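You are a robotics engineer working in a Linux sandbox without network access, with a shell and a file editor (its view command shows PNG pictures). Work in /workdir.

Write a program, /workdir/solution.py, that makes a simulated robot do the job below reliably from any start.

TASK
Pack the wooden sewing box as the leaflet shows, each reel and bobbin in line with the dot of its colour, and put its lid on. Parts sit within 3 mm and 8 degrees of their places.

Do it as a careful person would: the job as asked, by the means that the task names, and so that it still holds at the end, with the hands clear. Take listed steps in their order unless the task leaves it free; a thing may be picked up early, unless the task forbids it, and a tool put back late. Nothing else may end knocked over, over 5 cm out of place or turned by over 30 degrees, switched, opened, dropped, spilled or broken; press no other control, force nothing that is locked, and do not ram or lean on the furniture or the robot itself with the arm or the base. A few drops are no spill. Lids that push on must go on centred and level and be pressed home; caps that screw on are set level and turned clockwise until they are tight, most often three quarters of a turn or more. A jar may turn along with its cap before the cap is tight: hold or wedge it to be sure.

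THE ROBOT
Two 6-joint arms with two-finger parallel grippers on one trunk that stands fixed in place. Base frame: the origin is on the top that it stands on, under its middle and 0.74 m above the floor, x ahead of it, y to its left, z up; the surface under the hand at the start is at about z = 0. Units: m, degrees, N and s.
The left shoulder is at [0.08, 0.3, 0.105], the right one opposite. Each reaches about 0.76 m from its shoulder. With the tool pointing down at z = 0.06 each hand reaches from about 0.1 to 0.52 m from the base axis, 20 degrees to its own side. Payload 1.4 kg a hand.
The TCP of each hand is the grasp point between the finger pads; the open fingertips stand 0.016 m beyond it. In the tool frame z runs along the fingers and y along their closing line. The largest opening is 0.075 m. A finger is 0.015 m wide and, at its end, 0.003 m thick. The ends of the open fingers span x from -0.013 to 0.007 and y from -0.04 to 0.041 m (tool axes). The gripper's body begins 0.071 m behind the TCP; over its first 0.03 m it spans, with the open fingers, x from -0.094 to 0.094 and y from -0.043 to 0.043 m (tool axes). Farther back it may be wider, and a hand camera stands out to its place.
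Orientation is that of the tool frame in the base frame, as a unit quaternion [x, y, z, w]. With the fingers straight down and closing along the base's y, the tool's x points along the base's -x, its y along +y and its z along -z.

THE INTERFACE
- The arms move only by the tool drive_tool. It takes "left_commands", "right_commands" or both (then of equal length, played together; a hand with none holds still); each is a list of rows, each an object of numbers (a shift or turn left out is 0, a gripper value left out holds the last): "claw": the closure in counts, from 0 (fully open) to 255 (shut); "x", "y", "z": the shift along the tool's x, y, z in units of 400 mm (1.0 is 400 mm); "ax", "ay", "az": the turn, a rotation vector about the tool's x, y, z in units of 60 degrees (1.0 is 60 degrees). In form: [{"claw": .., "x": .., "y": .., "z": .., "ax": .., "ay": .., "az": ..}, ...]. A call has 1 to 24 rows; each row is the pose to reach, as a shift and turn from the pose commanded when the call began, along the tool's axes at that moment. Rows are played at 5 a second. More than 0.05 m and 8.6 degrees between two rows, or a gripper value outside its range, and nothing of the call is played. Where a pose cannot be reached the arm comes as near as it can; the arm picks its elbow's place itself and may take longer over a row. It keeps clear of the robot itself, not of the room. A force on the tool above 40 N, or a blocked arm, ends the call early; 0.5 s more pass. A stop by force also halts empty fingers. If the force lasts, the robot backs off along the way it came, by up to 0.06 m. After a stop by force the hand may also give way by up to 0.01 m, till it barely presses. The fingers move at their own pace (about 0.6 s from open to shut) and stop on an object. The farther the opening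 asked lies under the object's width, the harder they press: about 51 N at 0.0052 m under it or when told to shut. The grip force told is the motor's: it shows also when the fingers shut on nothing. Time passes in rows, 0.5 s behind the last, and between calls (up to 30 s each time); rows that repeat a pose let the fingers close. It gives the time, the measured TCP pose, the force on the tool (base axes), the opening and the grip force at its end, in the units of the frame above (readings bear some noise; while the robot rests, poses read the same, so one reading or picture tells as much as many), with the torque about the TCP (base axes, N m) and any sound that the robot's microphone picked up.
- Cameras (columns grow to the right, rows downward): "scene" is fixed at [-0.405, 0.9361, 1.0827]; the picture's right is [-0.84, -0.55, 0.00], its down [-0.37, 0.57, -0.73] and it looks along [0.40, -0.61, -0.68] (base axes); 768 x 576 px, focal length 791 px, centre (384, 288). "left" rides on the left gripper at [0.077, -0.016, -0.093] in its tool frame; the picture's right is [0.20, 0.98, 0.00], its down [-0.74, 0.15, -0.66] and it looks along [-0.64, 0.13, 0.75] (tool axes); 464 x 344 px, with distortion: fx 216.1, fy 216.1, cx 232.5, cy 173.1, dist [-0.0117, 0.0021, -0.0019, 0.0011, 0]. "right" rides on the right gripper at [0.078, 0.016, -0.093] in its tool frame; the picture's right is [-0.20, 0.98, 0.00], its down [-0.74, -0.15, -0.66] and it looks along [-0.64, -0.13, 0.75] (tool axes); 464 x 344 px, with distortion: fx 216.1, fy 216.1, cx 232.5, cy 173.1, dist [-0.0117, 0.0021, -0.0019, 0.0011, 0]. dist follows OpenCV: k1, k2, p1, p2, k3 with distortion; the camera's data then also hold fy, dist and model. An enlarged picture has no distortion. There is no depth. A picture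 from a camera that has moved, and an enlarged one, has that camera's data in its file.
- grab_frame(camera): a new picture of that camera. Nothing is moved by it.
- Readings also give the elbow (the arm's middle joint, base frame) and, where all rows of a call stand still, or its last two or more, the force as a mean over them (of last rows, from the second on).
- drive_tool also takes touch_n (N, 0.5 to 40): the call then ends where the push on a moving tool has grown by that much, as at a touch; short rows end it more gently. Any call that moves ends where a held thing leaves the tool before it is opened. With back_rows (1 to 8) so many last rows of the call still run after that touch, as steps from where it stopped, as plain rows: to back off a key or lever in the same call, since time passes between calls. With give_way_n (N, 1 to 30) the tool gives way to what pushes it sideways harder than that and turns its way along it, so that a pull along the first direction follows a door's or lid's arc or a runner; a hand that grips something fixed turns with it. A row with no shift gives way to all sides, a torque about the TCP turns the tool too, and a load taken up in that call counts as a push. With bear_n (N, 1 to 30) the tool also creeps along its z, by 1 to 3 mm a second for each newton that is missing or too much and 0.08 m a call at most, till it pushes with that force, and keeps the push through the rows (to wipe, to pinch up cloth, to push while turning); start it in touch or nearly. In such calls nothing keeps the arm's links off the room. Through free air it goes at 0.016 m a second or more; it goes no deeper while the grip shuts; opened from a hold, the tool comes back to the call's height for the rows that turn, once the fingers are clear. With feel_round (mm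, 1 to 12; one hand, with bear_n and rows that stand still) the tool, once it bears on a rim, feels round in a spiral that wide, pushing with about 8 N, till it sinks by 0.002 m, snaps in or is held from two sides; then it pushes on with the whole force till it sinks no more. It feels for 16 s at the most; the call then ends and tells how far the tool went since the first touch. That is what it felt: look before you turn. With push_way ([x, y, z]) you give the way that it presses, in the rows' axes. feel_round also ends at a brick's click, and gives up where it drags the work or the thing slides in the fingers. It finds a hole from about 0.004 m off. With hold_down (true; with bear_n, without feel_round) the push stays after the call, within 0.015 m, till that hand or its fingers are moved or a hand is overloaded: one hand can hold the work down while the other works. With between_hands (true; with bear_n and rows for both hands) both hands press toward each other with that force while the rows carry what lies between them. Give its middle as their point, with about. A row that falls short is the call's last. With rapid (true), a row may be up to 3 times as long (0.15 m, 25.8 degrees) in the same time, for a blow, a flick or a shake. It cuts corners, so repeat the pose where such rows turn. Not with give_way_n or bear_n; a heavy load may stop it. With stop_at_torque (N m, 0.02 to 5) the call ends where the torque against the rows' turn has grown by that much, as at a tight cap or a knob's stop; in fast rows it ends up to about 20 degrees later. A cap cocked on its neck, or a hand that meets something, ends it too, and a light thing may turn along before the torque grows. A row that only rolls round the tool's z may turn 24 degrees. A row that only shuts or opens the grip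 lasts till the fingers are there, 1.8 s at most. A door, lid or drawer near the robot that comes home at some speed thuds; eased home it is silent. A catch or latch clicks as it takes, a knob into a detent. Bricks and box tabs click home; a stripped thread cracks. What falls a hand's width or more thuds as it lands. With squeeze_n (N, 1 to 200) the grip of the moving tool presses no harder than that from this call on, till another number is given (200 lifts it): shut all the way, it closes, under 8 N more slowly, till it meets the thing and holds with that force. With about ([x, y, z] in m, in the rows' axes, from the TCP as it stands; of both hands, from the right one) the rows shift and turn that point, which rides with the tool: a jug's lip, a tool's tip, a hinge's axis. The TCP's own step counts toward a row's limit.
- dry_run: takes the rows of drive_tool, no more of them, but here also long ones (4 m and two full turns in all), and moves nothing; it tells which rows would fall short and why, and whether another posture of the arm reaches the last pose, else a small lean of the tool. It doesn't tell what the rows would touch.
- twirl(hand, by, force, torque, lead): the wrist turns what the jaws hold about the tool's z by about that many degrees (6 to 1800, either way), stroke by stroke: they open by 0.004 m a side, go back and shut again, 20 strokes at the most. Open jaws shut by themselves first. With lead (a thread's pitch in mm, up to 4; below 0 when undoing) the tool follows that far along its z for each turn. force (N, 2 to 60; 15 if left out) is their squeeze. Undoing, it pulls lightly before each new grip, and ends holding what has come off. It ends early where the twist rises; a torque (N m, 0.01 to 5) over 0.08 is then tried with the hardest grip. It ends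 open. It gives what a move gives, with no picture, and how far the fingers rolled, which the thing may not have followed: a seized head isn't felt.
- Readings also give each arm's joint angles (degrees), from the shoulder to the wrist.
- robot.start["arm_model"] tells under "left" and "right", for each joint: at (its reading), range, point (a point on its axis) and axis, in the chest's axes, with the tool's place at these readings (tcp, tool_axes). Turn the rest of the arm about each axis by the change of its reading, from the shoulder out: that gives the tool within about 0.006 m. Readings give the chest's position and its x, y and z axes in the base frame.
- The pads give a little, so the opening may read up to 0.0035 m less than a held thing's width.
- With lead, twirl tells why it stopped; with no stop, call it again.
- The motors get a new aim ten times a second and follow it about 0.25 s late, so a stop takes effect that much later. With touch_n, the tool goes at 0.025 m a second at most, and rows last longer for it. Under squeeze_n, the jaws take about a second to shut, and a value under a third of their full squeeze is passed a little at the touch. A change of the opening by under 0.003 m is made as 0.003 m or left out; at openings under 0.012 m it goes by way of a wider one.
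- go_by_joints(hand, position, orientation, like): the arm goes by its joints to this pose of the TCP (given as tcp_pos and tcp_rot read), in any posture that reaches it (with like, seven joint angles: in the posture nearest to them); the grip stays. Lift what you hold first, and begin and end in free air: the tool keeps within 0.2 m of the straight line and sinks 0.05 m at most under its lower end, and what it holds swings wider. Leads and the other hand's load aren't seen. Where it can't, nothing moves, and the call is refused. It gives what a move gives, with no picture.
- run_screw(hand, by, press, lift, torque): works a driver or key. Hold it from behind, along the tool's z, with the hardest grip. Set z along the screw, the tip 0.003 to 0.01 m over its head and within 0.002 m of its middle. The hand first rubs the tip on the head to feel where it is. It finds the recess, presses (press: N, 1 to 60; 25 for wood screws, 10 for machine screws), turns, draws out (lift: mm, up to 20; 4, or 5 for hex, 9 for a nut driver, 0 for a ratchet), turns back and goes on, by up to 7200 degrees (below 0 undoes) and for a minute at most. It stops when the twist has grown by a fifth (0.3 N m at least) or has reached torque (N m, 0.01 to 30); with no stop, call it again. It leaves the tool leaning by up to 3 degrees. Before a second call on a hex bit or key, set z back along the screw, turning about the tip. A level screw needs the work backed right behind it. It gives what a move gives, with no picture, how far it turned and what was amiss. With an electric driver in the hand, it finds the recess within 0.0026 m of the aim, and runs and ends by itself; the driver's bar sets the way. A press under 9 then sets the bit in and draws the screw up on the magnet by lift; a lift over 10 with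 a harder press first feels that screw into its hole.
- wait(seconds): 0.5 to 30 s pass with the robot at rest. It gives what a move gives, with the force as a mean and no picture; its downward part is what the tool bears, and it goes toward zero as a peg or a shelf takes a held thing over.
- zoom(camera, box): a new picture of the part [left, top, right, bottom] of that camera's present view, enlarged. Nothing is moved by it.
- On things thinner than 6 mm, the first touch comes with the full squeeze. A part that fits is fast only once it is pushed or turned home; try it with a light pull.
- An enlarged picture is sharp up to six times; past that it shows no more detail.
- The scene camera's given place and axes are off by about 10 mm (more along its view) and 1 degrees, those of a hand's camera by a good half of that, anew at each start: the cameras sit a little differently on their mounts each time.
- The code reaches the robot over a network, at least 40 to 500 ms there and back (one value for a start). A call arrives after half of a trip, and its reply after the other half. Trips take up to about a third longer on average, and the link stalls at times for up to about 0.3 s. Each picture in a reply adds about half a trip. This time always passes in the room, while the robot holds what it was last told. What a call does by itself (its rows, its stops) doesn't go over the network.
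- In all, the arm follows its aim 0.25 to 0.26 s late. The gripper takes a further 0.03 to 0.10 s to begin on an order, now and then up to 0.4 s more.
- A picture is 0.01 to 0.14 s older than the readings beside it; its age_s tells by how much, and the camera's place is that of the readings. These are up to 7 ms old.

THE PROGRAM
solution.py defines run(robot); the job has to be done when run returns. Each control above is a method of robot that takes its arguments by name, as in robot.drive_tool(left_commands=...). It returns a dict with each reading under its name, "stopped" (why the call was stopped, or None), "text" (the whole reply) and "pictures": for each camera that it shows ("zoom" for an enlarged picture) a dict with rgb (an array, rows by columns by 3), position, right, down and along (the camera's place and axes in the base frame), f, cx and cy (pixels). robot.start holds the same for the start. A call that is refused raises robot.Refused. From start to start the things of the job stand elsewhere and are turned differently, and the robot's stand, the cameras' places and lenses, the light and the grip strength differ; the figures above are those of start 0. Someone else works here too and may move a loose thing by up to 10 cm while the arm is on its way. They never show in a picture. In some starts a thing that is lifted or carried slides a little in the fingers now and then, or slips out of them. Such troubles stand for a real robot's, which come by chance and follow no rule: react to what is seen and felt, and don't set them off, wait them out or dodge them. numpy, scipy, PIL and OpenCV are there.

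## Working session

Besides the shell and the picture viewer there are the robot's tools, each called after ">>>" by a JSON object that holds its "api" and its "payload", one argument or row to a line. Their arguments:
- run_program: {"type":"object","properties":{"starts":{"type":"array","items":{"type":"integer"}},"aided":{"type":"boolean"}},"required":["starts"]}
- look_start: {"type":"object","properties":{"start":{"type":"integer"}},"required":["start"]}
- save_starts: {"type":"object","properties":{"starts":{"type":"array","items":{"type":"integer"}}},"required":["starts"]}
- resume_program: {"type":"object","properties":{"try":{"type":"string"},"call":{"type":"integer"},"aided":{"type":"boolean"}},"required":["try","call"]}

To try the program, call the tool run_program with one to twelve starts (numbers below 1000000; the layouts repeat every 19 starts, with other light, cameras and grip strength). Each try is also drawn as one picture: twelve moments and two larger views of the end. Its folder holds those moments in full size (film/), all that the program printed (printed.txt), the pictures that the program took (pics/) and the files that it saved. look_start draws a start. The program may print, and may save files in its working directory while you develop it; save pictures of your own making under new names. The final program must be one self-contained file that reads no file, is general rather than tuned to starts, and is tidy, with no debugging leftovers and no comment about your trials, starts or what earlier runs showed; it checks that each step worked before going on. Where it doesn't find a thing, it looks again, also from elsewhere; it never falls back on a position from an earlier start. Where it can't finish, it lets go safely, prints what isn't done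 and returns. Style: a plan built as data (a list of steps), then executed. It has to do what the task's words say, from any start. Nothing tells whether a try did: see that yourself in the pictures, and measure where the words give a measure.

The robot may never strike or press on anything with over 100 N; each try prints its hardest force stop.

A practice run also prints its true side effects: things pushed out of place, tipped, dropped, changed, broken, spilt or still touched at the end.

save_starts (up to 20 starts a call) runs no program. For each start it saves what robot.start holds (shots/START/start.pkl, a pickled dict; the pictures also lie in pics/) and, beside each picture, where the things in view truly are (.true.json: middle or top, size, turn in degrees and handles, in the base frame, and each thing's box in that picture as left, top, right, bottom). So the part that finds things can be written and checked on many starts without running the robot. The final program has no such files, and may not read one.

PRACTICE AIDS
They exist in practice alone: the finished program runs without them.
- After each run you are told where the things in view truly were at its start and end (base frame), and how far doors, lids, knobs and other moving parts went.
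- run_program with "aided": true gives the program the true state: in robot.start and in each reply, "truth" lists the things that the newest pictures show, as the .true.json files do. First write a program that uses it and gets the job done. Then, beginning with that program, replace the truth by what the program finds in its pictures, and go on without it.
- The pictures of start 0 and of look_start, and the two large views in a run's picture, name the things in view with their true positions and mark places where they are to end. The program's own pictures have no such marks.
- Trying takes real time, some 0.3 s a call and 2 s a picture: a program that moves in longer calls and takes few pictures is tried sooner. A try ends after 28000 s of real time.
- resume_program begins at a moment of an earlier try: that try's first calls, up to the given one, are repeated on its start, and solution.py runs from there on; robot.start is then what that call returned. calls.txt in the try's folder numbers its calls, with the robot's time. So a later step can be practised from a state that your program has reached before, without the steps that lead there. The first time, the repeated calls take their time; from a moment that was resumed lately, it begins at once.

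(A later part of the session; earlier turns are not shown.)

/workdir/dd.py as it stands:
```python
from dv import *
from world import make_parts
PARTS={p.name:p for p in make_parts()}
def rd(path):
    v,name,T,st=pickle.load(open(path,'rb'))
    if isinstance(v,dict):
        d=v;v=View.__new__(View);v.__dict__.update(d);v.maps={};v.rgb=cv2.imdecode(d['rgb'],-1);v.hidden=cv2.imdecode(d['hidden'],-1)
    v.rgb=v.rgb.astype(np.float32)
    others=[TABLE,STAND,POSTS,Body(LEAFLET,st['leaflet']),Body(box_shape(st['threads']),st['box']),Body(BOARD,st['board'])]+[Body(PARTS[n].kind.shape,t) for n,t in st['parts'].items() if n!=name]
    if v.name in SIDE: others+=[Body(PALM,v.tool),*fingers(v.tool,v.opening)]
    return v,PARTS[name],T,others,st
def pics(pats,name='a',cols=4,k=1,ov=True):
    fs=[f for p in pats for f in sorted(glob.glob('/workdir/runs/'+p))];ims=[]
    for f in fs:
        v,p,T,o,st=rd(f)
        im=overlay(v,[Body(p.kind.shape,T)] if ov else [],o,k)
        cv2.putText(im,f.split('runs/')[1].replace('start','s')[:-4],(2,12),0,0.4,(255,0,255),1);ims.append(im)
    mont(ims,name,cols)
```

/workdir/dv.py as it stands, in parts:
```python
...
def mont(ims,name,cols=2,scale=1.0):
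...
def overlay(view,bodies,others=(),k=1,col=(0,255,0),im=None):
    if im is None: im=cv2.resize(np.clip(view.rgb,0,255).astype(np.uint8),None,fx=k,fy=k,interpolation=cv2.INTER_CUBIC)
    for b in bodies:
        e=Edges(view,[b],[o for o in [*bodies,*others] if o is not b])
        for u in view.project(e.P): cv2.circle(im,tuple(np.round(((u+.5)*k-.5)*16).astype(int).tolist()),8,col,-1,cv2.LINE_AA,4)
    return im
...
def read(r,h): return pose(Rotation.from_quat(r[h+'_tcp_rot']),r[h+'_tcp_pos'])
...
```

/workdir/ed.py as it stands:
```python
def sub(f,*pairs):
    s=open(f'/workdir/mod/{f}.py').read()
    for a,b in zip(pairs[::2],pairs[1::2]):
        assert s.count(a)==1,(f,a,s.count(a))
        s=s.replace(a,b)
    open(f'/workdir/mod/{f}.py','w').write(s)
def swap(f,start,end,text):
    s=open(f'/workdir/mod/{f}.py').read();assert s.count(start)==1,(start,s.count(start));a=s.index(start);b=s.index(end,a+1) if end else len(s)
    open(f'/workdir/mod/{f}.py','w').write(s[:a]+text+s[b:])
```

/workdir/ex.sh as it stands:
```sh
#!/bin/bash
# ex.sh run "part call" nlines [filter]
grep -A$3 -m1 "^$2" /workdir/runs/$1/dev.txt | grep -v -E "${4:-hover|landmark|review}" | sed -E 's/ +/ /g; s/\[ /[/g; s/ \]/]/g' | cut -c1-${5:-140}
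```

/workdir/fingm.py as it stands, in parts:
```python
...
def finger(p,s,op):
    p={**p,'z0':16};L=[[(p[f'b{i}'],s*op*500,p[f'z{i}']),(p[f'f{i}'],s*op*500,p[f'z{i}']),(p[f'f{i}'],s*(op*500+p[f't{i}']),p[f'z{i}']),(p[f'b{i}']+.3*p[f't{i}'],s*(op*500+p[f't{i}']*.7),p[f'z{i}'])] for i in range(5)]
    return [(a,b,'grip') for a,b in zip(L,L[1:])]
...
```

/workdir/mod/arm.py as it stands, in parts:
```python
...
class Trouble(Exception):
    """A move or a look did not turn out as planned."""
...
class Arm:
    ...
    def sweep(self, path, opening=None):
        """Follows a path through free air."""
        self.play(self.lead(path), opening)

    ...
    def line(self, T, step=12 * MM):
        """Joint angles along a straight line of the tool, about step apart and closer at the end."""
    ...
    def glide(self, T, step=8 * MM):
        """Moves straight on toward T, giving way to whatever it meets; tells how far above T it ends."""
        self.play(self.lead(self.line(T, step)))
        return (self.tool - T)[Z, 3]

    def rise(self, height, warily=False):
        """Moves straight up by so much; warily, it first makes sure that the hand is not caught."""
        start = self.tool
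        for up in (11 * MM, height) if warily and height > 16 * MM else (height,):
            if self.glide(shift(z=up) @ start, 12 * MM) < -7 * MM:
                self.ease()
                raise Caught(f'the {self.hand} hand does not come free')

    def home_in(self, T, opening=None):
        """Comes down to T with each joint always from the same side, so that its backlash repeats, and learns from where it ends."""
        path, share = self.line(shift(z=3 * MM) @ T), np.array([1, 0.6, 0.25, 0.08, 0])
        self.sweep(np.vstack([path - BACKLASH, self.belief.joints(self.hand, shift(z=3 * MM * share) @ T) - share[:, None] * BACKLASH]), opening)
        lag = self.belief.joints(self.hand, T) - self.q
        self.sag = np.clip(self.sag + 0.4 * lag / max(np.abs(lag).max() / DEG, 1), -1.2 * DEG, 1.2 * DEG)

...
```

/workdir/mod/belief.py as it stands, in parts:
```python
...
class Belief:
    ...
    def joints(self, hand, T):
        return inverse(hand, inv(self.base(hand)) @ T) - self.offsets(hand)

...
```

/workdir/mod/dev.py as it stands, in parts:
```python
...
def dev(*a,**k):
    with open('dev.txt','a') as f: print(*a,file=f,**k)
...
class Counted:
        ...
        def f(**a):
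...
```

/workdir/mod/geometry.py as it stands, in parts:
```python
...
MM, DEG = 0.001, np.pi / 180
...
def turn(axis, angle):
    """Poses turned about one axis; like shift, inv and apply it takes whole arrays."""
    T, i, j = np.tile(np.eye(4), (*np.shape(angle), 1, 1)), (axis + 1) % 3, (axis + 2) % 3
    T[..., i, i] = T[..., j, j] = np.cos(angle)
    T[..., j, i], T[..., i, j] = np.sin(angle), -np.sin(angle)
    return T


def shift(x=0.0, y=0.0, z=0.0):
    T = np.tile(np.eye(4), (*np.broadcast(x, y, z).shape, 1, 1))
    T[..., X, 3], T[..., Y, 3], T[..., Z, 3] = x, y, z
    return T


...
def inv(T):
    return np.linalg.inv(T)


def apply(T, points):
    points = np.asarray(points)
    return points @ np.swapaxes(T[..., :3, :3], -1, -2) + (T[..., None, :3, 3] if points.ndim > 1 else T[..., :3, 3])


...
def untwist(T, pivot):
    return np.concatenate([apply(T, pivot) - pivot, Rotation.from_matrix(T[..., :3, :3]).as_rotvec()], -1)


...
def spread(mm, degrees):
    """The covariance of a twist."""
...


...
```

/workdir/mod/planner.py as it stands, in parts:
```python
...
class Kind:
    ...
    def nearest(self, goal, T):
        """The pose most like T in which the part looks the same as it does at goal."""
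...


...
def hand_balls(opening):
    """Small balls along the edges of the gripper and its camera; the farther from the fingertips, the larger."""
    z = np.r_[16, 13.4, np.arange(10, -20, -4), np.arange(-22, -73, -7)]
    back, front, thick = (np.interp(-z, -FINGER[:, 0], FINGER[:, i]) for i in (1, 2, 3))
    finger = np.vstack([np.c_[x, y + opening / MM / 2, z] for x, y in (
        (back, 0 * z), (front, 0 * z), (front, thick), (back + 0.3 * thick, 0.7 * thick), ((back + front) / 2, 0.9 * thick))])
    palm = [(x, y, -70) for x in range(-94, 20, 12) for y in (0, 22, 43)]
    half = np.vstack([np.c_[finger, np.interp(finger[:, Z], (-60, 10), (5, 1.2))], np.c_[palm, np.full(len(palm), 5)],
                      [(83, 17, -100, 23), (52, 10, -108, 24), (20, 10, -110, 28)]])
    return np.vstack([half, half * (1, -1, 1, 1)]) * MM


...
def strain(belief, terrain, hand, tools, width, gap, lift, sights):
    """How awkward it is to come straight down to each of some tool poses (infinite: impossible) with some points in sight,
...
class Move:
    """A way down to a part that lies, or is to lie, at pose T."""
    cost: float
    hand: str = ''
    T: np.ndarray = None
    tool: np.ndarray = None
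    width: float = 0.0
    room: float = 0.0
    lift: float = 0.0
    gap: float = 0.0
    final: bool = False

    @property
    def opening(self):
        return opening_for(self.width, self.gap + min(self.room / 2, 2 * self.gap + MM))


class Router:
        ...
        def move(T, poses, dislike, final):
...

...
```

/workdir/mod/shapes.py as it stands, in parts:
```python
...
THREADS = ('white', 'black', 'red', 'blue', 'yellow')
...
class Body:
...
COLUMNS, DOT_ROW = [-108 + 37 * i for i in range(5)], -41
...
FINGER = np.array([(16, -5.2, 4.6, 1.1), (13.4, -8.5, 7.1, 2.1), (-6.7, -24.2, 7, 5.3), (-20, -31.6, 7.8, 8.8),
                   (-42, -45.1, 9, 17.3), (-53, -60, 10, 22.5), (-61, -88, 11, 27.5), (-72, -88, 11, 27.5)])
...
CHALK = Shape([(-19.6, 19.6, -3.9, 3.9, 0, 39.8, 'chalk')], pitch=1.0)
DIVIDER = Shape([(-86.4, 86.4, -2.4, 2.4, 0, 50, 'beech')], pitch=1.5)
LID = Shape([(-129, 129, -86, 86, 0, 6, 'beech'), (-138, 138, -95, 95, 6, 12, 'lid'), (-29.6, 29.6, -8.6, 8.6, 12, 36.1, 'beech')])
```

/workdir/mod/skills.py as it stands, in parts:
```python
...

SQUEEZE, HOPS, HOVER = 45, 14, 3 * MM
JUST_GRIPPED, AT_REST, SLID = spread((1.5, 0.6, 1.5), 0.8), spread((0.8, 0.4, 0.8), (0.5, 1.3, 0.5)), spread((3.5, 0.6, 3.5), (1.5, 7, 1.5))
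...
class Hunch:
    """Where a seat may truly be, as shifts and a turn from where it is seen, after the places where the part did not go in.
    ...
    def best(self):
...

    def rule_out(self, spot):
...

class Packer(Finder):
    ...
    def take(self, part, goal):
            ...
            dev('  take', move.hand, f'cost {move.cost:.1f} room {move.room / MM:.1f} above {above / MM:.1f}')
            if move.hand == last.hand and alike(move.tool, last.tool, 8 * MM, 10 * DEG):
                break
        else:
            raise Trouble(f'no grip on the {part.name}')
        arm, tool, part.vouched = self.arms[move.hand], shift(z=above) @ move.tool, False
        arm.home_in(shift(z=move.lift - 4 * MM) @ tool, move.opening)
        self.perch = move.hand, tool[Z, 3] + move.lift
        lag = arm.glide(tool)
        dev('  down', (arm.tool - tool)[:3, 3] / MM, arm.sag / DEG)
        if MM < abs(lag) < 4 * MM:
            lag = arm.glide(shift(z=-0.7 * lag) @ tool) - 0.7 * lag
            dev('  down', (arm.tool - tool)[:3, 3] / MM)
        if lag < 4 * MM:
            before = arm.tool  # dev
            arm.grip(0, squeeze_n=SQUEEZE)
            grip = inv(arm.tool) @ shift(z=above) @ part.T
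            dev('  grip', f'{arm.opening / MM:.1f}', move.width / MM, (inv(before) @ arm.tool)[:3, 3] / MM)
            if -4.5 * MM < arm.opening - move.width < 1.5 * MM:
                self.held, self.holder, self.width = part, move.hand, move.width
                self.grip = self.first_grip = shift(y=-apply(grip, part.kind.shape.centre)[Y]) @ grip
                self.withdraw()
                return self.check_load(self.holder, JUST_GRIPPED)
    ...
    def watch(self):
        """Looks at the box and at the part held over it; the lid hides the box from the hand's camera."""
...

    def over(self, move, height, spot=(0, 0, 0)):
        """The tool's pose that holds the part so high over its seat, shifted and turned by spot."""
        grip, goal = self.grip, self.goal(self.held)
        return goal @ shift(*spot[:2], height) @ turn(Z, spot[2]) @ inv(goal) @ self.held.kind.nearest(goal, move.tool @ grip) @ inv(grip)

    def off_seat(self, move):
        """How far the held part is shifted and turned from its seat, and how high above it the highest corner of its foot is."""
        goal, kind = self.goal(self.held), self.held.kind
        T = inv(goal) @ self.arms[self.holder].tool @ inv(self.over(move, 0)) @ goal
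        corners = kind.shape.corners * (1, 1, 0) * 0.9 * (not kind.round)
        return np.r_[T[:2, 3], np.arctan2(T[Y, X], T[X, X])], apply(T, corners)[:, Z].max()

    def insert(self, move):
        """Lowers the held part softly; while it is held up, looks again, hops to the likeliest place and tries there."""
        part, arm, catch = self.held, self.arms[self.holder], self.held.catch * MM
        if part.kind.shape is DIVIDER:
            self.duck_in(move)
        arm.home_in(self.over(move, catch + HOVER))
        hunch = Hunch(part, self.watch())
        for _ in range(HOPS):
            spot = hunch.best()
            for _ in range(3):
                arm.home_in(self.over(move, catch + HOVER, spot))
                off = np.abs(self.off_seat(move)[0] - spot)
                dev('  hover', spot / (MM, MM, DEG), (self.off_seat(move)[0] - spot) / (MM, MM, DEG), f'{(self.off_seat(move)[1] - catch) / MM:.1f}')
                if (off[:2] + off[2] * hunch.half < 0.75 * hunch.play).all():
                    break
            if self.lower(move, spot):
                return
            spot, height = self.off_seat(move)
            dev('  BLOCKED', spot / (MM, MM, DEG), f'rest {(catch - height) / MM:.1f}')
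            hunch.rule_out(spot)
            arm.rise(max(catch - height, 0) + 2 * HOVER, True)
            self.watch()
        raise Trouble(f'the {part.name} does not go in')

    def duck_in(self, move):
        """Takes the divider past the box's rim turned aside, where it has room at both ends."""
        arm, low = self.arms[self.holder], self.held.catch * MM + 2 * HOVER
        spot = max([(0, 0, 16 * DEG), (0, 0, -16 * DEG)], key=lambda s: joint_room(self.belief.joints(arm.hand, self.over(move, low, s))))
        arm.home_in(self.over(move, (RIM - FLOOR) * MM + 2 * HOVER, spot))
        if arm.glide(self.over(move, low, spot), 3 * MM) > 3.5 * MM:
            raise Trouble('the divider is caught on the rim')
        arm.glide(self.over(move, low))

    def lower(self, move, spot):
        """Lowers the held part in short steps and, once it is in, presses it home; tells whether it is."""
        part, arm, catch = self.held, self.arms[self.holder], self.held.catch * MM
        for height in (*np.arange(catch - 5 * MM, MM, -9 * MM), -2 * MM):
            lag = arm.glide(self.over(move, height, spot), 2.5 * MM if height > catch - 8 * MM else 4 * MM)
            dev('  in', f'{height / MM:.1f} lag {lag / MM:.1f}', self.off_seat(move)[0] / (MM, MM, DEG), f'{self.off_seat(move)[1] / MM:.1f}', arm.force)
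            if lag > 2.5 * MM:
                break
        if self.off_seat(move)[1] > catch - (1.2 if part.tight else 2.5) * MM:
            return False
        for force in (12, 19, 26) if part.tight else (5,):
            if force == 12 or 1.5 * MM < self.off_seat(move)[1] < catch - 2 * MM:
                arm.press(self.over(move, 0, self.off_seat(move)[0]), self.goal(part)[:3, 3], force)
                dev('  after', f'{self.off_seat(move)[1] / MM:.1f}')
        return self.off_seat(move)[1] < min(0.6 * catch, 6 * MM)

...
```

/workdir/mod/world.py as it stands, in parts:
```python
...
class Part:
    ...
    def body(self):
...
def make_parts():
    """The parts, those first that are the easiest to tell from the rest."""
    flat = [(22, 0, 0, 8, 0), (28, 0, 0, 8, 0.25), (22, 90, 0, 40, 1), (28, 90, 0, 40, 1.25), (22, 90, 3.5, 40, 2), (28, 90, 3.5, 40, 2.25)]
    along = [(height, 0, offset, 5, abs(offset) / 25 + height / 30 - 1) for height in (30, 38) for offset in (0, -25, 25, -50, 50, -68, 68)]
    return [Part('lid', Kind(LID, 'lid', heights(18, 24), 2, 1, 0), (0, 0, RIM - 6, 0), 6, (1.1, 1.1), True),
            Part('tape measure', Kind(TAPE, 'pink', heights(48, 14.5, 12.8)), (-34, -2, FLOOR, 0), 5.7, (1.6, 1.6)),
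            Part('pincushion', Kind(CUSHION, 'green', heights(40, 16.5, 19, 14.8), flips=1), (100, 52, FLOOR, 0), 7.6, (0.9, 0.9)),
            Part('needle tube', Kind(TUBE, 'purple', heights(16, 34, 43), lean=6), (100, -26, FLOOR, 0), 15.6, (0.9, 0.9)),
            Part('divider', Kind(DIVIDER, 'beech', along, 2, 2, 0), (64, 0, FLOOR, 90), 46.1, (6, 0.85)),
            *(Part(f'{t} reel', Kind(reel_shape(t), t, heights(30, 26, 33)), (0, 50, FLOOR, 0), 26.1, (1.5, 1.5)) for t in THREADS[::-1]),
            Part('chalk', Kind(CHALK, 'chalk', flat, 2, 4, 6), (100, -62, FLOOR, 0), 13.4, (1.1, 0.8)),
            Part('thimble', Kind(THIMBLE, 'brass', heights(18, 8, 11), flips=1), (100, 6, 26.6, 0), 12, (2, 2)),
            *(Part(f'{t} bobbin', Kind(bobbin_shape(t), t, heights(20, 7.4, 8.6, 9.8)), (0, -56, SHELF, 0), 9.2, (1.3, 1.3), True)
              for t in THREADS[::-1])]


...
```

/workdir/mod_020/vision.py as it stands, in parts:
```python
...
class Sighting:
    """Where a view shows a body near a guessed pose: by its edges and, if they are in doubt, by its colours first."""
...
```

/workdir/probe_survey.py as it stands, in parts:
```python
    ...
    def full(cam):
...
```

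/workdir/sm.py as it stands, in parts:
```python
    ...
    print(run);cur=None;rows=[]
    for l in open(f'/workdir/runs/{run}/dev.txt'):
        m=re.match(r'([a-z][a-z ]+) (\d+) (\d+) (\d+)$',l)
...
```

```bash
cd /workdir && export OMP_NUM_THREADS=1; cat > hull.py <<'E'
from dd import *
import re,collections
np.set_printoptions(precision=1)
def fing(op,ab,at,chamfer=True):
    z=np.arange(16,-62,-1.);back,front,thick=(np.interp(-z,-FINGER[:,0],FINGER[:,i]) for i in (1,2,3))
    hb=np.minimum(back,np.interp(-z,[-13.4,61],[-8.5,-88]));ht=np.maximum(thick,np.interp(-z,[-13.4,61],[2.1,27.5]))
    back=back+ab*(hb-back);thick=thick+at*(ht-thick)
    ring=[np.c_[back,0*z,z],np.c_[front,0*z,z],np.c_[front,thick,z],np.c_[back+.3*thick*chamfer,(1-.3*chamfer)*thick,z]]
    P=np.vstack([a+(b-a)*t for a,b in zip(ring,ring[1:]+ring[:1]) for t in np.linspace(0,1,25)]);P[:,1]+=op/MM/2
    return np.vstack([P,P*(1,-1,1)])*MM
def contact(P):
    P=P/MM;out=(np.abs(P[:,0])>130.2)|(np.abs(P[:,1])>87.1);out&=(np.abs(P[:,0])<138)&(np.abs(P[:,1])<95)
    return (68-P[out,2]).max() if out.any() else -99
rows=[]
for run in sorted(glob.glob('runs/02[02]_start*')):
    txt=open(run+'/dev.txt').read();blocks=re.split(r'\n(?=[a-z][a-z ]+ \d+ \d+ \d+\n)',txt)[1:]
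    for b,nb in zip(blocks,blocks[1:]+['x 99999 0 0']):
        m=re.match(r'([a-z ]+) (\d+)',b);name,c0=m[1],int(m[2]);c1=int(re.match(r'([a-z ]+) (\d+)',nb)[2])
        ins=re.findall(r'\n  in \S+ lag \S+ \[.*?\] (\S+)',b)
        fs=[f for f in sorted(glob.glob(f'{run}/d*_load_{name.replace(" ","_")}.pkl')) if c0<=int(f.split('/d')[1][:4])<c1]
        if not ins or not fs or name=='lid' : continue
        v,p,T,o,st=rd(fs[-1]);T=st['parts'][name];B=st['box']
        x,y,z,_=p.seat
        if p.kind.colour in THREADS: x=COLUMNS[st['threads'].index(p.kind.colour)]
        c=apply(inv(B)@T,p.kind.shape.centre);tool=shift(*(np.array([x,y,z])*MM+p.kind.shape.centre-c))@inv(B)@v.tool
        h=min([float(ins[-1])]+[float(a) for a in re.findall(r'after (\S+)',b)])
        r=[contact(apply(tool,fing(v.opening,*a))) for a in((0,0),(1,0),(0,1),(1,1))]
        if r[3]>-3: rows.append(f'{run[5:]} {name:14s} h {h:5.1f} first {float(ins[-1]):5.1f} '+str(np.array(r)))
seen=set()
for r in rows:
    if r[:26] not in seen: print(r)
    seen.add(r[:26])
E
python hull.py
```

```text
020_start0 chalk          h   7.1 first  11.0 [-4.4 -4.4  2.6  2.6]
020_start3 pincushion     h  -0.1 first  -0.1 [-34.4  -4.4 -29.5  -2.4]
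020_start3 divider        h  48.6 first  48.6 [9.7 9.7 9.8 9.8]
020_start7 pincushion     h   2.9 first   3.9 [-12.   10.8  -2.6  10.8]
022_start12 white bobbin   h   0.5 first   4.4 [-24.1   1.2 -21.8   1.2]
022_start12 pincushion     h   2.4 first   2.4 [-19.6  -2.4 -17.4  -2.4]
022_start3 chalk          h  10.9 first  10.9 [-27.5  -2.8 -19.7  -2.8]
022_start3 pincushion     h   7.0 first   7.0 [-16.6  10.9  -6.4  10.9]
```

```bash
cd /workdir && export OMP_NUM_THREADS=1; cat > t.py <<'E'
from dd import *
import re
ims=[]
for name in ('chalk','divider'):
 for run in ('022_start0','022_start3','022_start7','022_start12'):
    txt=open(f'runs/{run}/dev.txt').read();blocks=[b for b in re.split(r'\n(?=[a-z][a-z ]+ \d+ \d+ \d+\n)',txt) if b.startswith(name)]
    if not blocks: continue
    L='\n'.join(blocks).split('\n');nums=lambda l:[float(x) for x in re.findall(r'-?\d+\.\d*',l)]
    P=np.array([nums(l) for l in L if 'BLOCKED' in l]).reshape(-1,4)
    k=max([i for i,l in enumerate(L) if 'hover' in l]);ok=nums(L[k+1])[2:5];print(run,name,len(P),'ok',ok,'yaw sd',P[:,2].std(),'rest',P[:,3].mean())
    im=np.full((240,260,3),255,np.uint8)
    for k in range(-4,5): cv2.line(im,(130+40*k,0),(130+40*k,400),(200,200,200));cv2.line(im,(0,120+40*k),(540,120+40*k),(200,200,200))
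    f=(lambda x,y,a:(x,y)) if name=='chalk' else (lambda x,y,a:(a*1.5,y))
    for x,y,a,r in P:
        x,y=f(x,y,a);cv2.circle(im,(int(130+40*x),int(120-40*y)),4,(int(np.clip(128+80*(r-1),0,255)),0,int(np.clip(128-80*(r-1),0,255))),-1)
    x,y=f(*ok);cv2.circle(im,(int(130+40*x),int(120-40*y)),6,(0,180,0),-1);cv2.putText(im,run[4:]+name,(2,12),0,.45,(0,0,0));ims.append(im)
mont(ims,'a',4)
E
python t.py
```

```text
022_start0 chalk 14 ok [0.1, -0.7, -0.0] yaw sd 0.15795245991068557 rest 0.65
022_start3 chalk 46 ok [1.0, 0.6, 0.0] yaw sd 0.11619763491211103 rest 1.643478260869565
022_start7 chalk 6 ok [0.5, 0.8, 0.2] yaw sd 0.16996731711975951 rest 1.8499999999999999
022_start12 chalk 42 ok [-1.4, -0.1, -0.0] yaw sd 0.1427777557196662 rest 2.0476190476190474
022_start0 divider 2 ok [1.3, 0.1, -0.1] yaw sd 0.1 rest -0.6499999999999999
022_start7 divider 19 ok [-0.0, 0.2, 0.1] yaw sd 0.27830113824004815 rest -2.4578947368421056
022_start12 divider 5 ok [0.0, -0.6, 0.4] yaw sd 0.13564659966250536 rest 0.04000000000000002
```

View /workdir/v/a.png

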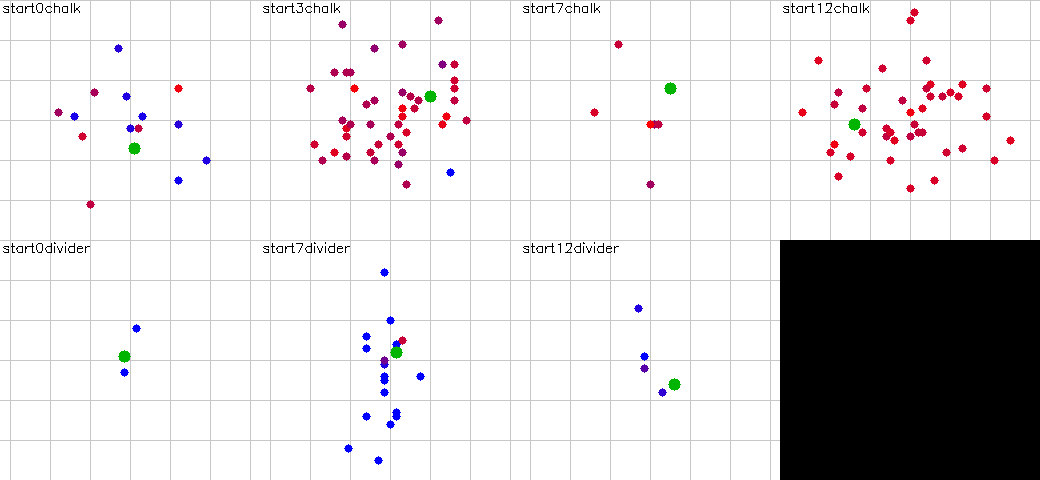

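```bash
cd /workdir && export OMP_NUM_THREADS=1; cp -r mod mod_022; cat > t.py <<'E'
from ed import *
sub('planner','''    """Small balls along the edges of the gripper and its camera; the farther from the fingertips, the larger."""
    z = np.r_[16, 13.4, np.arange(10, -20, -4), np.arange(-22, -73, -7)]
    back, front, thick = (np.interp(-z, -FINGER[:, 0], FINGER[:, i]) for i in (1, 2, 3))
''','''    """Small balls along the edges of the fingers' hulls, the palm and the camera; the farther from the fingertips, the larger."""
    z, hull = np.r_[16, 13.4, np.arange(10, -20, -4), np.arange(-22, -73, -6)], FINGER[[0, 1, -2, -1]]
    back, front, thick = (np.interp(-z, -hull[:, 0], hull[:, i]) for i in (1, 2, 3))
''','np.interp(finger[:, Z], (-60, 10), (5, 1.2))','np.interp(finger[:, Z], (-60, 10), (4, 1.2))',
'''    final: bool = False

''','''    final: bool = False
    lean: float = 0.0

''')
sub('arm','''    def rise(self''','''    def descend(self, T):
        """Comes straight down to T, making up for a small lag; tells how far above T it stays."""
        lag, extra = self.glide(T), 0.0
        while 1.2 * MM < lag < 7 * MM and extra < 4 * MM:
            extra += 0.7 * lag
            lag = self.glide(shift(z=-extra) @ T) - extra
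        return lag

    def rise(self''')
sub('world',"13.4, (1.1, 0.8))","13.4, (3, 0.6))","46.1, (6, 0.85))","46.1, (6, 0.7))")
swap('skills',"        lag = arm.glide(tool)\n","            before = arm.tool",'''        lag = arm.descend(tool)
        dev('  down', (arm.tool - tool)[:3, 3] / MM, arm.sag / DEG)
        if lag < 3.5 * MM:
''')
swap('skills',"    def over(self","    def off_seat",'''    def over(self, move, height, spot=(0, 0, 0), lean=None):
        """The tool's pose that holds the part so high over its seat, shifted and turned by spot, and leaning over one end of its foot."""
        grip, goal, lean = self.grip, self.goal(self.held), move.lean if lean is None else lean
        end = np.sign(lean) * self.held.kind.shape.hi[X]
        there = shift(*spot[:2], height) @ turn(Z, spot[2]) @ shift(end - lean / LEAN * 3 * MM) @ turn(Y, lean) @ shift(-end)
        return goal @ there @ inv(goal) @ self.held.kind.nearest(goal, move.tool @ grip) @ inv(grip)

''')
swap('skills',"    def insert(self","    def duck_in",'''    def insert(self, move):
        """Lowers the held part softly; while it is held up, looks where it has landed, hops to the likeliest place and tries there."""
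        part, arm, catch = self.held, self.arms[self.holder], self.held.catch * MM
        if part.kind.shape is DIVIDER:
            self.duck_in(move)
        move.lean = lean = self.leaning(move) if part.kind.shape is CHALK else 0.0
        arm.home_in(self.over(move, catch + HOVER))
        hunch, drift = Hunch(part, self.watch()), np.zeros(3)
        for _ in range(HOPS):
            spot, move.lean = hunch.best(), lean
            aim = spot - drift
            for _ in range(3):
                arm.home_in(self.over(move, catch + HOVER, aim))
                off = np.abs(self.off_seat(move)[0] - aim)
                dev('  hover', spot / (MM, MM, DEG), (self.off_seat(move)[0] - aim) / (MM, MM, DEG), f'{(self.off_seat(move)[1] - catch) / MM:.1f}')
                if (off[:2] + off[2] * hunch.half < np.maximum(0.75 * hunch.play, 0.6 * MM)).all():
                    break
            if (self.tip_in if lean else self.lower)(move, aim):
                return
            felt = self.off_seat(move)  # dev
            self.watch()
            landed, height = self.off_seat(move)
            dev('  BLOCKED', landed / (MM, MM, DEG), f'rest {(catch - height) / MM:.1f} felt', felt[0] / (MM, MM, DEG), f'{(catch - felt[1]) / MM:.1f}')
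            hunch.rule_out(landed)
            drift += 0.3 * np.clip(landed - spot, *np.outer((-1, 1), (1.5 * MM, 1.5 * MM, 0.5 * DEG)))
            arm.rise(max(catch - height, 0) + 2 * HOVER, True)
        if part.kind.shape not in (DIVIDER, LID):
            self.belief.shunned[arm.hand].append((arm.q, 4))
        raise Trouble(f'the {part.name} does not go in')

    def leaning(self, move):
        """Toward which end there is room for the chalk to lean on its way in."""
        terrain, low = self.terrain(), self.held.catch * MM - 8 * MM
        tools = np.array([[self.over(move, low, (x * lean / LEAN * MM, 0, 0), lean) for x in (0, 4)] for lean in (LEAN, -LEAN)])
        cost = strain(self.belief, terrain, self.holder, tools, self.width, 0, 12 * MM, self.held.body.corners)[0].max(1)
        dev('  lean', cost)
        return (LEAN, -LEAN)[cost.argmin()] * np.isfinite(cost.min())

    def tip_in(self, move, spot):
        """Dips the low end of a leaning part into its slot, draws it up to the slot's end and rights it; tells whether it got home."""
        arm, catch, lean = self.arms[self.holder], self.held.catch * MM, move.lean
        arm.glide(self.over(move, catch - 6.5 * MM, spot), 2.5 * MM)
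        dev('  dip', self.off_seat(move)[0] / (MM, MM, DEG), f'{(catch - self.off_seat(move)[1]) / MM:.1f}', arm.force)
        if self.off_seat(move)[1] > catch - 3.6 * MM:
            return False
        way = [(2, 1), (4, 1), (6, 1), (7, 1), *((3 + 4 * share, share) for share in (1, 0.85, 0.65, 0.45, 0.25, 0.1, 0))]
        spot, move.lean = self.off_seat(move)[0] * (0, 1, 1), 0.0
        arm.sweep(self.belief.joints(arm.hand, np.array([self.over(move, catch - 6.5 * MM, spot + (x * lean / LEAN * MM, 0, 0), share * lean)
                                                          for x, share in way])))
        dev('  righted', self.off_seat(move)[0] / (MM, MM, DEG), f'{(catch - self.off_seat(move)[1]) / MM:.1f}', arm.force)
        return self.lower(move, self.off_seat(move)[0])

''')
sub('skills',"for height in (*np.arange(catch - 5 * MM, MM, -9 * MM), -2 * MM):","for height in (*np.arange(min(catch, self.off_seat(move)[1]) - 5 * MM, MM, -9 * MM), -2 * MM):",
"SQUEEZE, HOPS, HOVER = 45, 14, 3 * MM","SQUEEZE, HOPS, HOVER, LEAN = 45, 14, 3 * MM, 9 * DEG")
E
python t.py; cat evalplan.py; ./ex.sh 022_start12 "lid" 30;./ex.sh 022_start7 "divider" 40 | cut -c1-110
```

```text
from dv import *
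from search import *
def world(s):
    class R: start=globals()['start'](s)
    w=Finder(R());Tb,Tp,th=truth(s);TP=true_parts(s)
    w.landmarks=dict(box=box_shape(THREADS),board=BOARD);w.belief.put('box',Tb,spread(0,0));w.belief.put('board',Tp,spread(0,0))
    w.dots=1-np.eye(5);w.surveyed=True;w.wall=min(-.39,Tp[1,3]-.3)
    w.props={'leaflet':Body(LEAFLET,Tp@shift(.165,.3,.002)@turn(Y,-58*DEG))}
    for n,p in w.parts.items():
        t=TP.get(n)
        if t: p.T=shift(*t['centre'])@turn(Z,t['yaw']*DEG)@turn(Y,t['tilt']*DEG)@shift(*-p.kind.shape.centre)
    w.parts['divider'].T=Tp@HOLDERS[DIVIDER]
    if w.parts['lid'].T is None: w.parts['lid'].T=shift(Tb[0,3],.5,.006)@turn(Z,s*.7)
    for h in SIDE: w.belief.q[h]=PARKED[h]
    return w
GROUPS=[[f'{t} reel' for t in THREADS],[f'{t} bobbin' for t in THREADS],['tape measure'],['pincushion'],['thimble'],['chalk'],['needle tube'],['divider'],['lid']]
def tilt(m): return round(np.degrees(np.arccos(-m.tool[2,2])))
def ev(s):
    w=world(s);t0=time.time();txt=f'{s}:'
    for g in GROUPS:
        left=[w.parts[n] for n in g if w.parts[n].T is not None]
        while left:
            plans=[]
            for p in left:
                r=Router(w.belief,w.terrain(p),p.kind,w.goal(p),p.T);plans.append((r.take(p.T),r,p))
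                if plans[-1][0].cost<3: break
            m,r,p=min(plans,key=lambda x:x[0].cost);left.remove(p)
            txt+=f' {p.name[:3]}{p.name.split()[-1][0]}'
            if not np.isfinite(m.cost): txt+=f'[INF put={min(o.min() for o in r.onward.values()):.0f}]'
            else:
                txt+=f'{m.cost:.0f}'
                for k in range(4):
                    m2=r.put(m.hand,inv(m.tool)@p.T,m.width)
                    if not np.isfinite(m2.cost): txt+='NOPUT';break
                    if m.cost>9 or min(m.room,m2.room)<.001: txt+=f'({m.hand[0]}{tilt(m)}/{m.room*1e3:.1f}>{tilt(m2)}/{m2.room*1e3:.1f})'
                    else: txt+=m.hand[0]
                    if m2.final: break
                    p.T=min((st[0] for st in r.stops),key=lambda T:length(apply(T,p.kind.shape.centre)-apply(m2.T,p.kind.shape.centre)));m=r.take(p.T)
            p.packed=True
    print(txt,round(time.time()-t0),'s',flush=True)
if __name__=='__main__':
    for s in sys.argv[1:]: ev(int(s))
lid 972 1740 3490
 0.82/0.49 0.84/0.53 seen 0.32 study [-3.2 3.4 0.5] tilt 1.9 
 take left cost 0.2 room 99.5 above -3.5
 down [-0.3 0.9 3.1] [-0.1 -0.2 -0.1 0. 0.1 0.1]
 down [-0.5 1.3 2.9]
 grip 17.6 18.0 [-0.1 0.3 -0.1]
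 0.84/0.65 0.85/0.63 seen 0.33 load [2. 0.3 -7.3] [-0.5 0.3 -0.4] 
 put cost 0.1 room 99.5 True [331.9 102.7 62.]
 box 0.80 0.93/0.80 0.96/0.90 seen 0.42 load SLID [8.1 0.2 0.6] [0.5 2.3 -0.1] 
 box 0.88 0.89/0.82 0.91/0.83 seen 0.42 load [-4.6 -2.1 -0.1] [0.3 0.3 0.2] 
 in -2.0 lag 2.0 [1.3 0.7 -0.] 0.8 [1.7 -1.4 1.3]
 pressed 12 [-1.2 0.1 -3.9] [0.6 0.6 9.5]
 after -0.1
 0.76/0.76 0.76/0.76 seen 0.31 seat lid [-0.7 1.9 -1.3] tilt 0.3 
END [] 1010 1809.5 3626
divider 685 1043 2054
 0.77/0.80 0.76/0.81 seen 0.74 study [-0.6 1.1 0.2] tilt 0.1 TRUE [-1.4 -0.3 0.6] t0
 take right cost 0.7 room 59.0 above -0.6
 down [-0.8 0.9 1.2] [-0.1 -0.2 -0.4 0.3 0.1 -0.1]
 down [-0.5 0.6 1.3]
 grip 4.1 5.0 [-0.1 -0.1 0.2]
 0.87/0.55 0.87/0.53 seen 0.77 load [-0.2 -0.3 0.2] [0.8 -0.1 0.3] TRUE [-0.9 -1.3 -0.2] t0
 put cost 0.3 room 14.4 True [234.7 123.2 8.6]
 box 0.74 0.76/0.89 0.80/0.85 seen 0.76 load [-0.1 0.5 -0.5] [-0.8 -0.4 0.1] 
 box 0.79 0.84/0.80 0.84/0.80 seen 0.76 load [-0. 0.5 -0.4] [-0.8 -0.3 0.1] 
 in 41.1 lag 5.5 [-0.8 -0.5 -0.1] 47.1 [1.8 4. 2.8]
 BLOCKED [-0.8 -0.5 -0.1] rest -1.0
 box 0.79 0.86/0.81 0.86/0.77 seen 0.76 load [0.1 0.5 -0.4] [-0.7 0.1 0.2] 
 in 41.1 lag 5.4 [-1.6 0.4 0.1] 47.7 [1.5 4.7 2.6]
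 BLOCKED [-1.6 0.4 0.1] rest -1.6
 box 0.75 0.81/0.81 0.84/0.75 seen 0.76 load [0.2 0.5 -0.4] [-0.7 0.1 0.2] 
 in 41.1 lag 5.7 [-1.3 -0.4 -0.1] 47.3 [1.1 1.8 1.9]
 BLOCKED [-1.3 -0.4 -0.1] rest -1.2
 box 0.83 0.85/0.80 0.83/0.77 seen 0.76 load [0.2 0.5 -0.4] [-0.7 -0.1 0.2] 
 in 41.1 lag 4.8 [-0.7 -0.1 -0.1] 46.3 [0. 0.7 0.]
 BLOCKED [-0.7 -0.1 -0.1] rest -0.2
 box 0.77 0.83/0.79 0.82/0.77 seen 0.76 load [0.3 0.5 -0.4] [-0.8 -0.3 0.1] 
 in 41.1 lag 2.8 [-0.5 0.5 0.2] 44.2 [0.5 0.2 -0.4]
 BLOCKED [-0.5 0.5 0.2] rest 1.9
 box 0.80 0.82/0.80 0.83/0.77 seen 0.76 load [0.3 0.5 -0.3] [-0.7 -0.2 0.1] 
 in 41.1 lag 5.8 [-0.8 0.6 -0.4] 47.7 [1.2 2.6 1.5]
 BLOCKED [-0.8 0.6 -0.4] rest -1.6
 box 0.82 0.83/0.77 0.83/0.75 seen 0.76 load [0.1 0.5 -0.3] [-0.7 -0.2 0.2] 
```

```bash
cd /workdir && export OMP_NUM_THREADS=1; cat > t.py <<'E'
from dd import *
np.set_printoptions(precision=1)
ims=[]
for f in sorted(glob.glob('runs/02[02]_start*/d*_study_lid.pkl')):
    v,p,T,o,st=rd(f);out=[]
    for cov in (spread((1.5,1.5,1),1),spread((4,4,1.5),4),spread((5,5,4),(.6,.6,2))):
        s=Sighting(v,Body(p.kind.shape,T),o,p.kind.colour,cov);d=untwist(s.T@inv(T),apply(T,(0,0,.024)))
        out.append(f'{s.score:.2f} {d[:3]/MM} {d[3:]/DEG}')
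    print(f[5:22],*out)
    ims.append(overlay(v,[Body(p.kind.shape,s.T)],o,1))
mont(ims[-3:],'a',3)
E
python t.py; grep -h -A6 "^lid" runs/022_start[07]/dev.txt | grep -E "study|load|down"
```

```text
020_start12/d0318 0.73 [-2.2  3.6  3.5] [0.4 0.6 0. ] 0.73 [-2.8  3.4  3.7] [0.5 0.6 0.1] 0.72 [-2.8  3.4  3.8] [0.5 0.6 0.1]
020_start12/d0332 0.63 [0.  1.4 1.4] [0.7 0.3 0.6] 0.63 [0.  1.4 1.4] [0.7 0.3 0.6] 0.64 [-0.   1.4  1.4] [0.7 0.3 0.6]
020_start12/d0346 0.63 [0.8 2.6 1.5] [ 0.5  0.4 -0.2] 0.62 [1.1 2.8 1.5] [ 0.5  0.4 -0.2] 0.59 [-7.  -4.6  4. ] [ 0.2  0.6 -1.1]
020_start12/d0357 0.33 [-1.4  1.8 -2. ] [-2.  -1.   0.7] 0.38 [-0.8  0.5 -5.3] [ 1.1 -2.6 -4.7] 0.62 [  0.7 -17.    1.9] [0.8 0.  0.1]
020_start12/d0368 0.63 [0.8 4.6 3.3] [0.9 0.3 0.5] 0.66 [1.9 5.3 3.2] [0.8 0.3 0.4] 0.59 [-6.4 -2.2  5.3] [ 0.5  0.3 -0.3]
020_start12/d0382 0.69 [-3.3  0.7 -2.7] [0.6 0.6 0.2] 0.43 [0.6 3.5 3.3] [1.7 5.2 2.7] 0.69 [-3.2  0.7 -2.9] [0.6 0.6 0.2]
020_start12/d0394 0.73 [0.5 1.7 0.3] [0.7 0.3 0.4] 0.72 [0.5 1.7 0.3] [0.7 0.3 0.4] 0.72 [0.5 1.8 0.3] [0.7 0.3 0.4]
020_start12/d0407 0.73 [-0.2  3.9  1. ] [ 0.7  0.4 -0.1] 0.72 [1.2 4.5 1. ] [ 0.6  0.5 -0.1] 0.72 [0. 4. 1.] [ 0.6  0.4 -0.1]
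020_start12/d0419 0.68 [-1.6  0.  -1.4] [ 0.7  0.6 -0.1] 0.54 [-3.6 -1.4  1.9] [2.2 2.3 0.1] 0.68 [-1.6  0.  -1.5] [ 0.6  0.6 -0.1]
020_start12/d0431 0.66 [2.7 2.1 2.4] [0.5 0.5 0.2] 0.66 [2.9 2.2 2.4] [0.5 0.5 0.2] 0.65 [3.  2.2 2.4] [0.5 0.5 0.2]
020_start12/d0440 0.69 [1.1 4.8 1.7] [0.9 0.3 0.5] 0.69 [1.9 5.4 1.7] [0.8 0.3 0.4] 0.54 [-10.4  -6.3   5.9] [ 0.3  0.6 -1.4]
020_start7/d0345_ 0.80 [-4.6  4.3 -0.9] [ 0.9  1.2 -0.3] 0.81 [-5.6  4.6 -1. ] [ 0.8  0.9 -0.2] 0.82 [-5.6  4.6 -1. ] [ 0.7  0.9 -0.2]
020_start7/d0359_ 0.69 [-0.4  0.9  0.6] [0.7 0.6 0.4] 0.70 [-0.4  0.9  0.6] [0.7 0.6 0.4] 0.70 [-0.4  0.9  0.6] [0.6 0.6 0.5]
020_start7/d0375_ 0.83 [-1.3  1.1 -0.2] [ 0.5  0.8 -0.2] 0.82 [-1.3  1.1 -0.1] [ 0.5  0.8 -0.2] 0.83 [-1.3  1.1 -0.2] [ 0.5  0.8 -0.2]
020_start7/d0389_ 0.82 [-1.2  1.   1.5] [0.3 0.8 0.2] 0.81 [1.1 1.2 1.5] [0.2 0.9 0.3] 0.79 [-2.1  1.1  1.5] [0.3 0.8 0.2]
020_start7/d0405_ 0.75 [ 1.3  0.2 -1.6] [0.6 0.6 0. ] 0.75 [ 1.3  0.2 -1.6] [0.6 0.6 0. ] 0.75 [ 1.4  0.2 -1.6] [0.6 0.6 0. ]
020_start7/d0422_ 0.82 [-1.1  0.3 -0. ] [ 0.3  0.9 -0.1] 0.81 [-1.1  0.3  0. ] [ 0.4  1.  -0.1] 0.81 [-1.1  0.3 -0. ] [ 0.3  0.9 -0.1]
020_start7/d0434_ 0.75 [1.5 0.9 0.1] [0.7 0.7 0.6] 0.81 [3.5 0.6 0. ] [0.8 0.9 0.7] 0.81 [3.4 0.6 0.1] [0.8 0.8 0.6]
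020_start7/d0448_ 0.79 [ 1.4  0.5 -1.5] [ 0.7  0.6 -0.3] 0.60 [-2.6  1.   3.7] [ 3.3  0.5 -0.4] 0.79 [ 1.4  0.4 -1.6] [ 0.7  0.6 -0.2]
020_start7/d0461_ 0.66 [0.8 1.  0.4] [0.6 0.7 0.2] 0.61 [-2.3  1.8  2.4] [1.5 0.8 0.1] 0.61 [-3.8  4.3  2.6] [0.5 0.9 0. ]
020_start7/d0476_ 0.77 [-0.8 -2.4  2. ] [0.9 1.1 0.8] 0.77 [-6.1  1.   2.1] [ 0.2  0.8 -0.3] 0.77 [-6.7  1.1  2.2] [ 0.2  0.8 -0.3]
020_start7/d0489_ 0.62 [ 0.   2.3 -1.3] [ 0.6  1.2 -0.3] 0.86 [-8.3  3.6 -1.1] [ 0.6  1.1 -0.3] 0.87 [-8.2  3.6 -1.6] [ 0.4  0.9 -0.1]
020_start7/d0494_ 0.80 [ 0.7 -0.9 -0.5] [0.6 1.1 0.1] 0.80 [ 0.7 -0.9 -0.5] [0.6 1.1 0.1] 0.81 [ 0.6 -0.9 -0.6] [0.6 1.  0.1]
020_start7/d0507_ 0.77 [ 0.6 -2.7  1.4] [0.9 1.1 1.2] 0.77 [1.3 1.1 1.5] [-0.1  0.9  0.6] 0.77 [-3.6  0.9  1.5] [0.1 0.8 0.3]
022_start0/d0802_ 0.83 [ 0.8 -0.1  0.1] [-0.1  0.4 -0.1] 0.83 [ 1.  -0.1  0.1] [-0.1  0.4 -0.2] 0.83 [ 0.9 -0.1  0.1] [-0.1  0.4 -0.2]
022_start12/d0979 0.45 [-1.8  3.9  0.4] [ 0.7 -0.5 -0.2] 0.53 [-4.3  2.7  1.8] [ 0.7 -0.6 -0.2] 0.74 [-5.7  1.4  7.7] [0.1 1.2 0.1]
022_start7/d0878_ 0.84 [-3.5  2.4  0.3] [0.8 0.6 0. ] 0.87 [-4.2  2.1  0.3] [1.  0.4 0.2] 0.86 [-4.3  2.6  0.4] [0.7 0.5 0. ]
    0.78/0.89 0.78/0.88 seen 0.39 study [ 0.7 -0.1  0. ] tilt 0.4 
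  down [0.2 1.  0.6] [-0.  -0.4 -0.   0.1 -0.  -0.1]
    0.74/0.80 0.74/0.81 seen 0.40 load [-0.9  0.1  0.2] [-0.5  0.3 -1.3] 
    0.86/0.86 0.86/0.90 seen 0.37 study [-3.3  2.7  0.3] tilt 1.0 
  down [ 0.4 -0.2 -0.2] [-0.2 -0.2 -0.   0.   0.2 -0.2]
    0.89/0.72 0.89/0.71 seen 0.34 load [ 1.3  0.3 -0.3] [-0.3  0.3 -0.3] 
```

View /workdir/v/a.png

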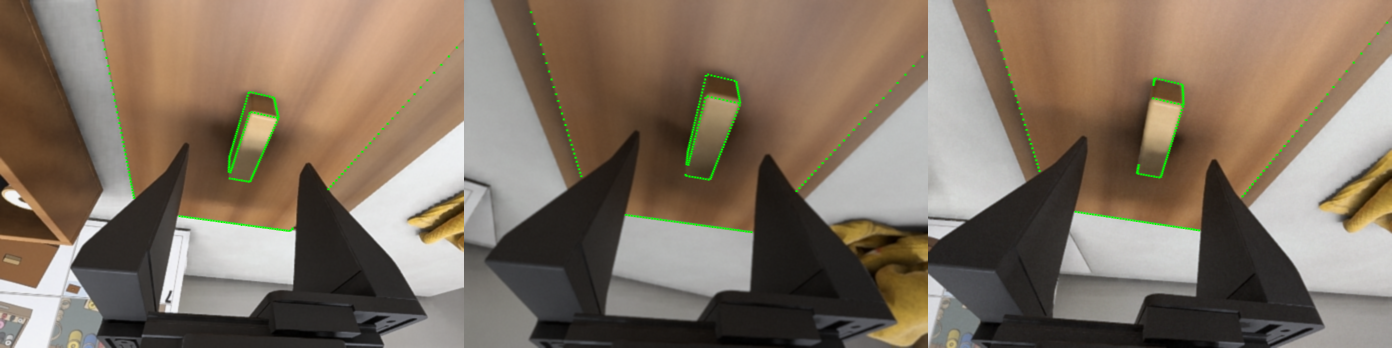

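```bash
cd /workdir && export OMP_NUM_THREADS=1; (timeout 560 python evalplan.py 0 1 2 3 4 5 6 7 8 9 > ev1.txt 2>&1 &) ; timeout 560 python evalplan.py 10 11 12 13 14 15 16 17 18 > ev2.txt 2>&1; sleep 15; cat ev1.txt ev2.txt
```

```text
0: blar3r redr1l blur2l yelr2r whir5rl whib1l redb2r yelb1r blab3l tapm0l pinp5(l36/39.5>36/0.8) chac2r neet0r divd1r lidl0l 20 s
1: whir3l blar1l blur1l yelr1r redr7rl blab1l redb1l blub0l yelb2l whib3l tapm0l pinp7l thit2l chac2l neet15(r12/18.3>12/44.0)rl divd2r lidl0l 25 s
2: whir3l blar2l redr1l blur1l yelr1l blab1l redb1l blub1l yelb1l whib6rl tapm0l pinp[INF put=inf] thit6rl chac2l neet2l divd5rl lidl0l 32 s
3: blar1l redr1l blur1l yelr1l whir7rl blab0l redb1l blub0l yelb0l whib6rl tapm1l pinp5(l36/47.8>36/0.8) thit2l chac4l neet2l divd5rl lidl1l 36 s
4: whir2l blar2l redr1l blur1l yelr5l whib2l blab1l redb0l blub0l yelb0l tapm1l pinp[INF put=inf] thit17(r12/7.8>12/61.8)ll chac3l neet2l divd3r lidl0l 19 s
5: blar2r blur1r yelr1r whir5rl redr17(r16/9.3>6/21.0)(r18/29.3>54/7.3)l blab1l redb1r blub0l yelb1r whib5r tapm2l pinp5(l36/46.8>36/0.8) thit3r chac2r neet0r divd1r lidl0l 42 s
6: blar2l redr1l blur5rl whir5rl yelr7rl blub0l yelb1r blab3r redb5r whib6rl tapm0l pinp5l thit1l chac2r neet1r divd2r lidl0l 39 s
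10: whir2l blar3l redr1l blur1l yelr2r whib3l redb1l blub1l blab5rl yelb5rl tapm0l pinp[INF put=inf] thit10(r24/0.0>24/36.1)l chac4l neet1l divd2r lidl0l 32 s
11: whir1l blar2l redr1l blur1l yelr5rl whib1l redb1l blub1l yelb2l blab[INF put=0] tapm0l pinp6(l36/33.0>36/0.8) thit3r chac3r neet1l divd3l lidl0l 17 s
12: whir3r blar1r redr1r blur1r yelr1r whib2l redb2r blub2l yelb2r blab9(l18/0.3>24/5.8) tapm1l pinp5l thit2r chac3l neet1r divd1r lidl0l 19 s
13: blar2r redr1l blur1l whir5rl yelr8rl whib2l blab2r redb0l blub0l tapm0l pinp5l thit2r chac2r neet0r divd1r lidl0l 20 s
14: whir2l blar1l blur1l yelr4l redr9ll whib1l blab2r redb0l blub0l yelb2l tapm0l pinp5(l36/47.8>36/0.8) thit5l chac[INF put=inf] neet5r divd3l lidl0l 18 s
15: whir1l blar2l redr1l yelr2l blur5rl whib2l blab0l redb1l blub0l yelb2l tapm0l pinp5(l36/24.8>36/0.8) thit2l chac3l neet0l divd3l lidl0l 16 s
16: redr1l blur4l whir5l blar5rl yelr7rl whib1l blab1l redb1l blub1l yelb1r tapm0l pinp5l thit1r chac2r neet1r divd2r lidl0l 29 s
17: blar2r blur1r yelr1r whir5rl redr8rl whib1l blab1l redb1l blub0l yelb0l tapm1l pinp5(l36/16.0>36/0.8) thit18(r6/3.3>6/26.3)(l6/23.5>6/15.3)(l6/10.3>6/23.3)(l6/23.5>6/15.3) chac2r neet0r divd1r lidl0l 26 s
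18: blar2l redr2l yelr2r blur4l whir5rl blab1l redb1l blub2l yelb1r whib5rl tapm0l pinp5(l36/31.8>36/0.8) thit2r chac2r neet1r divd2r lidl0l 24 s
```

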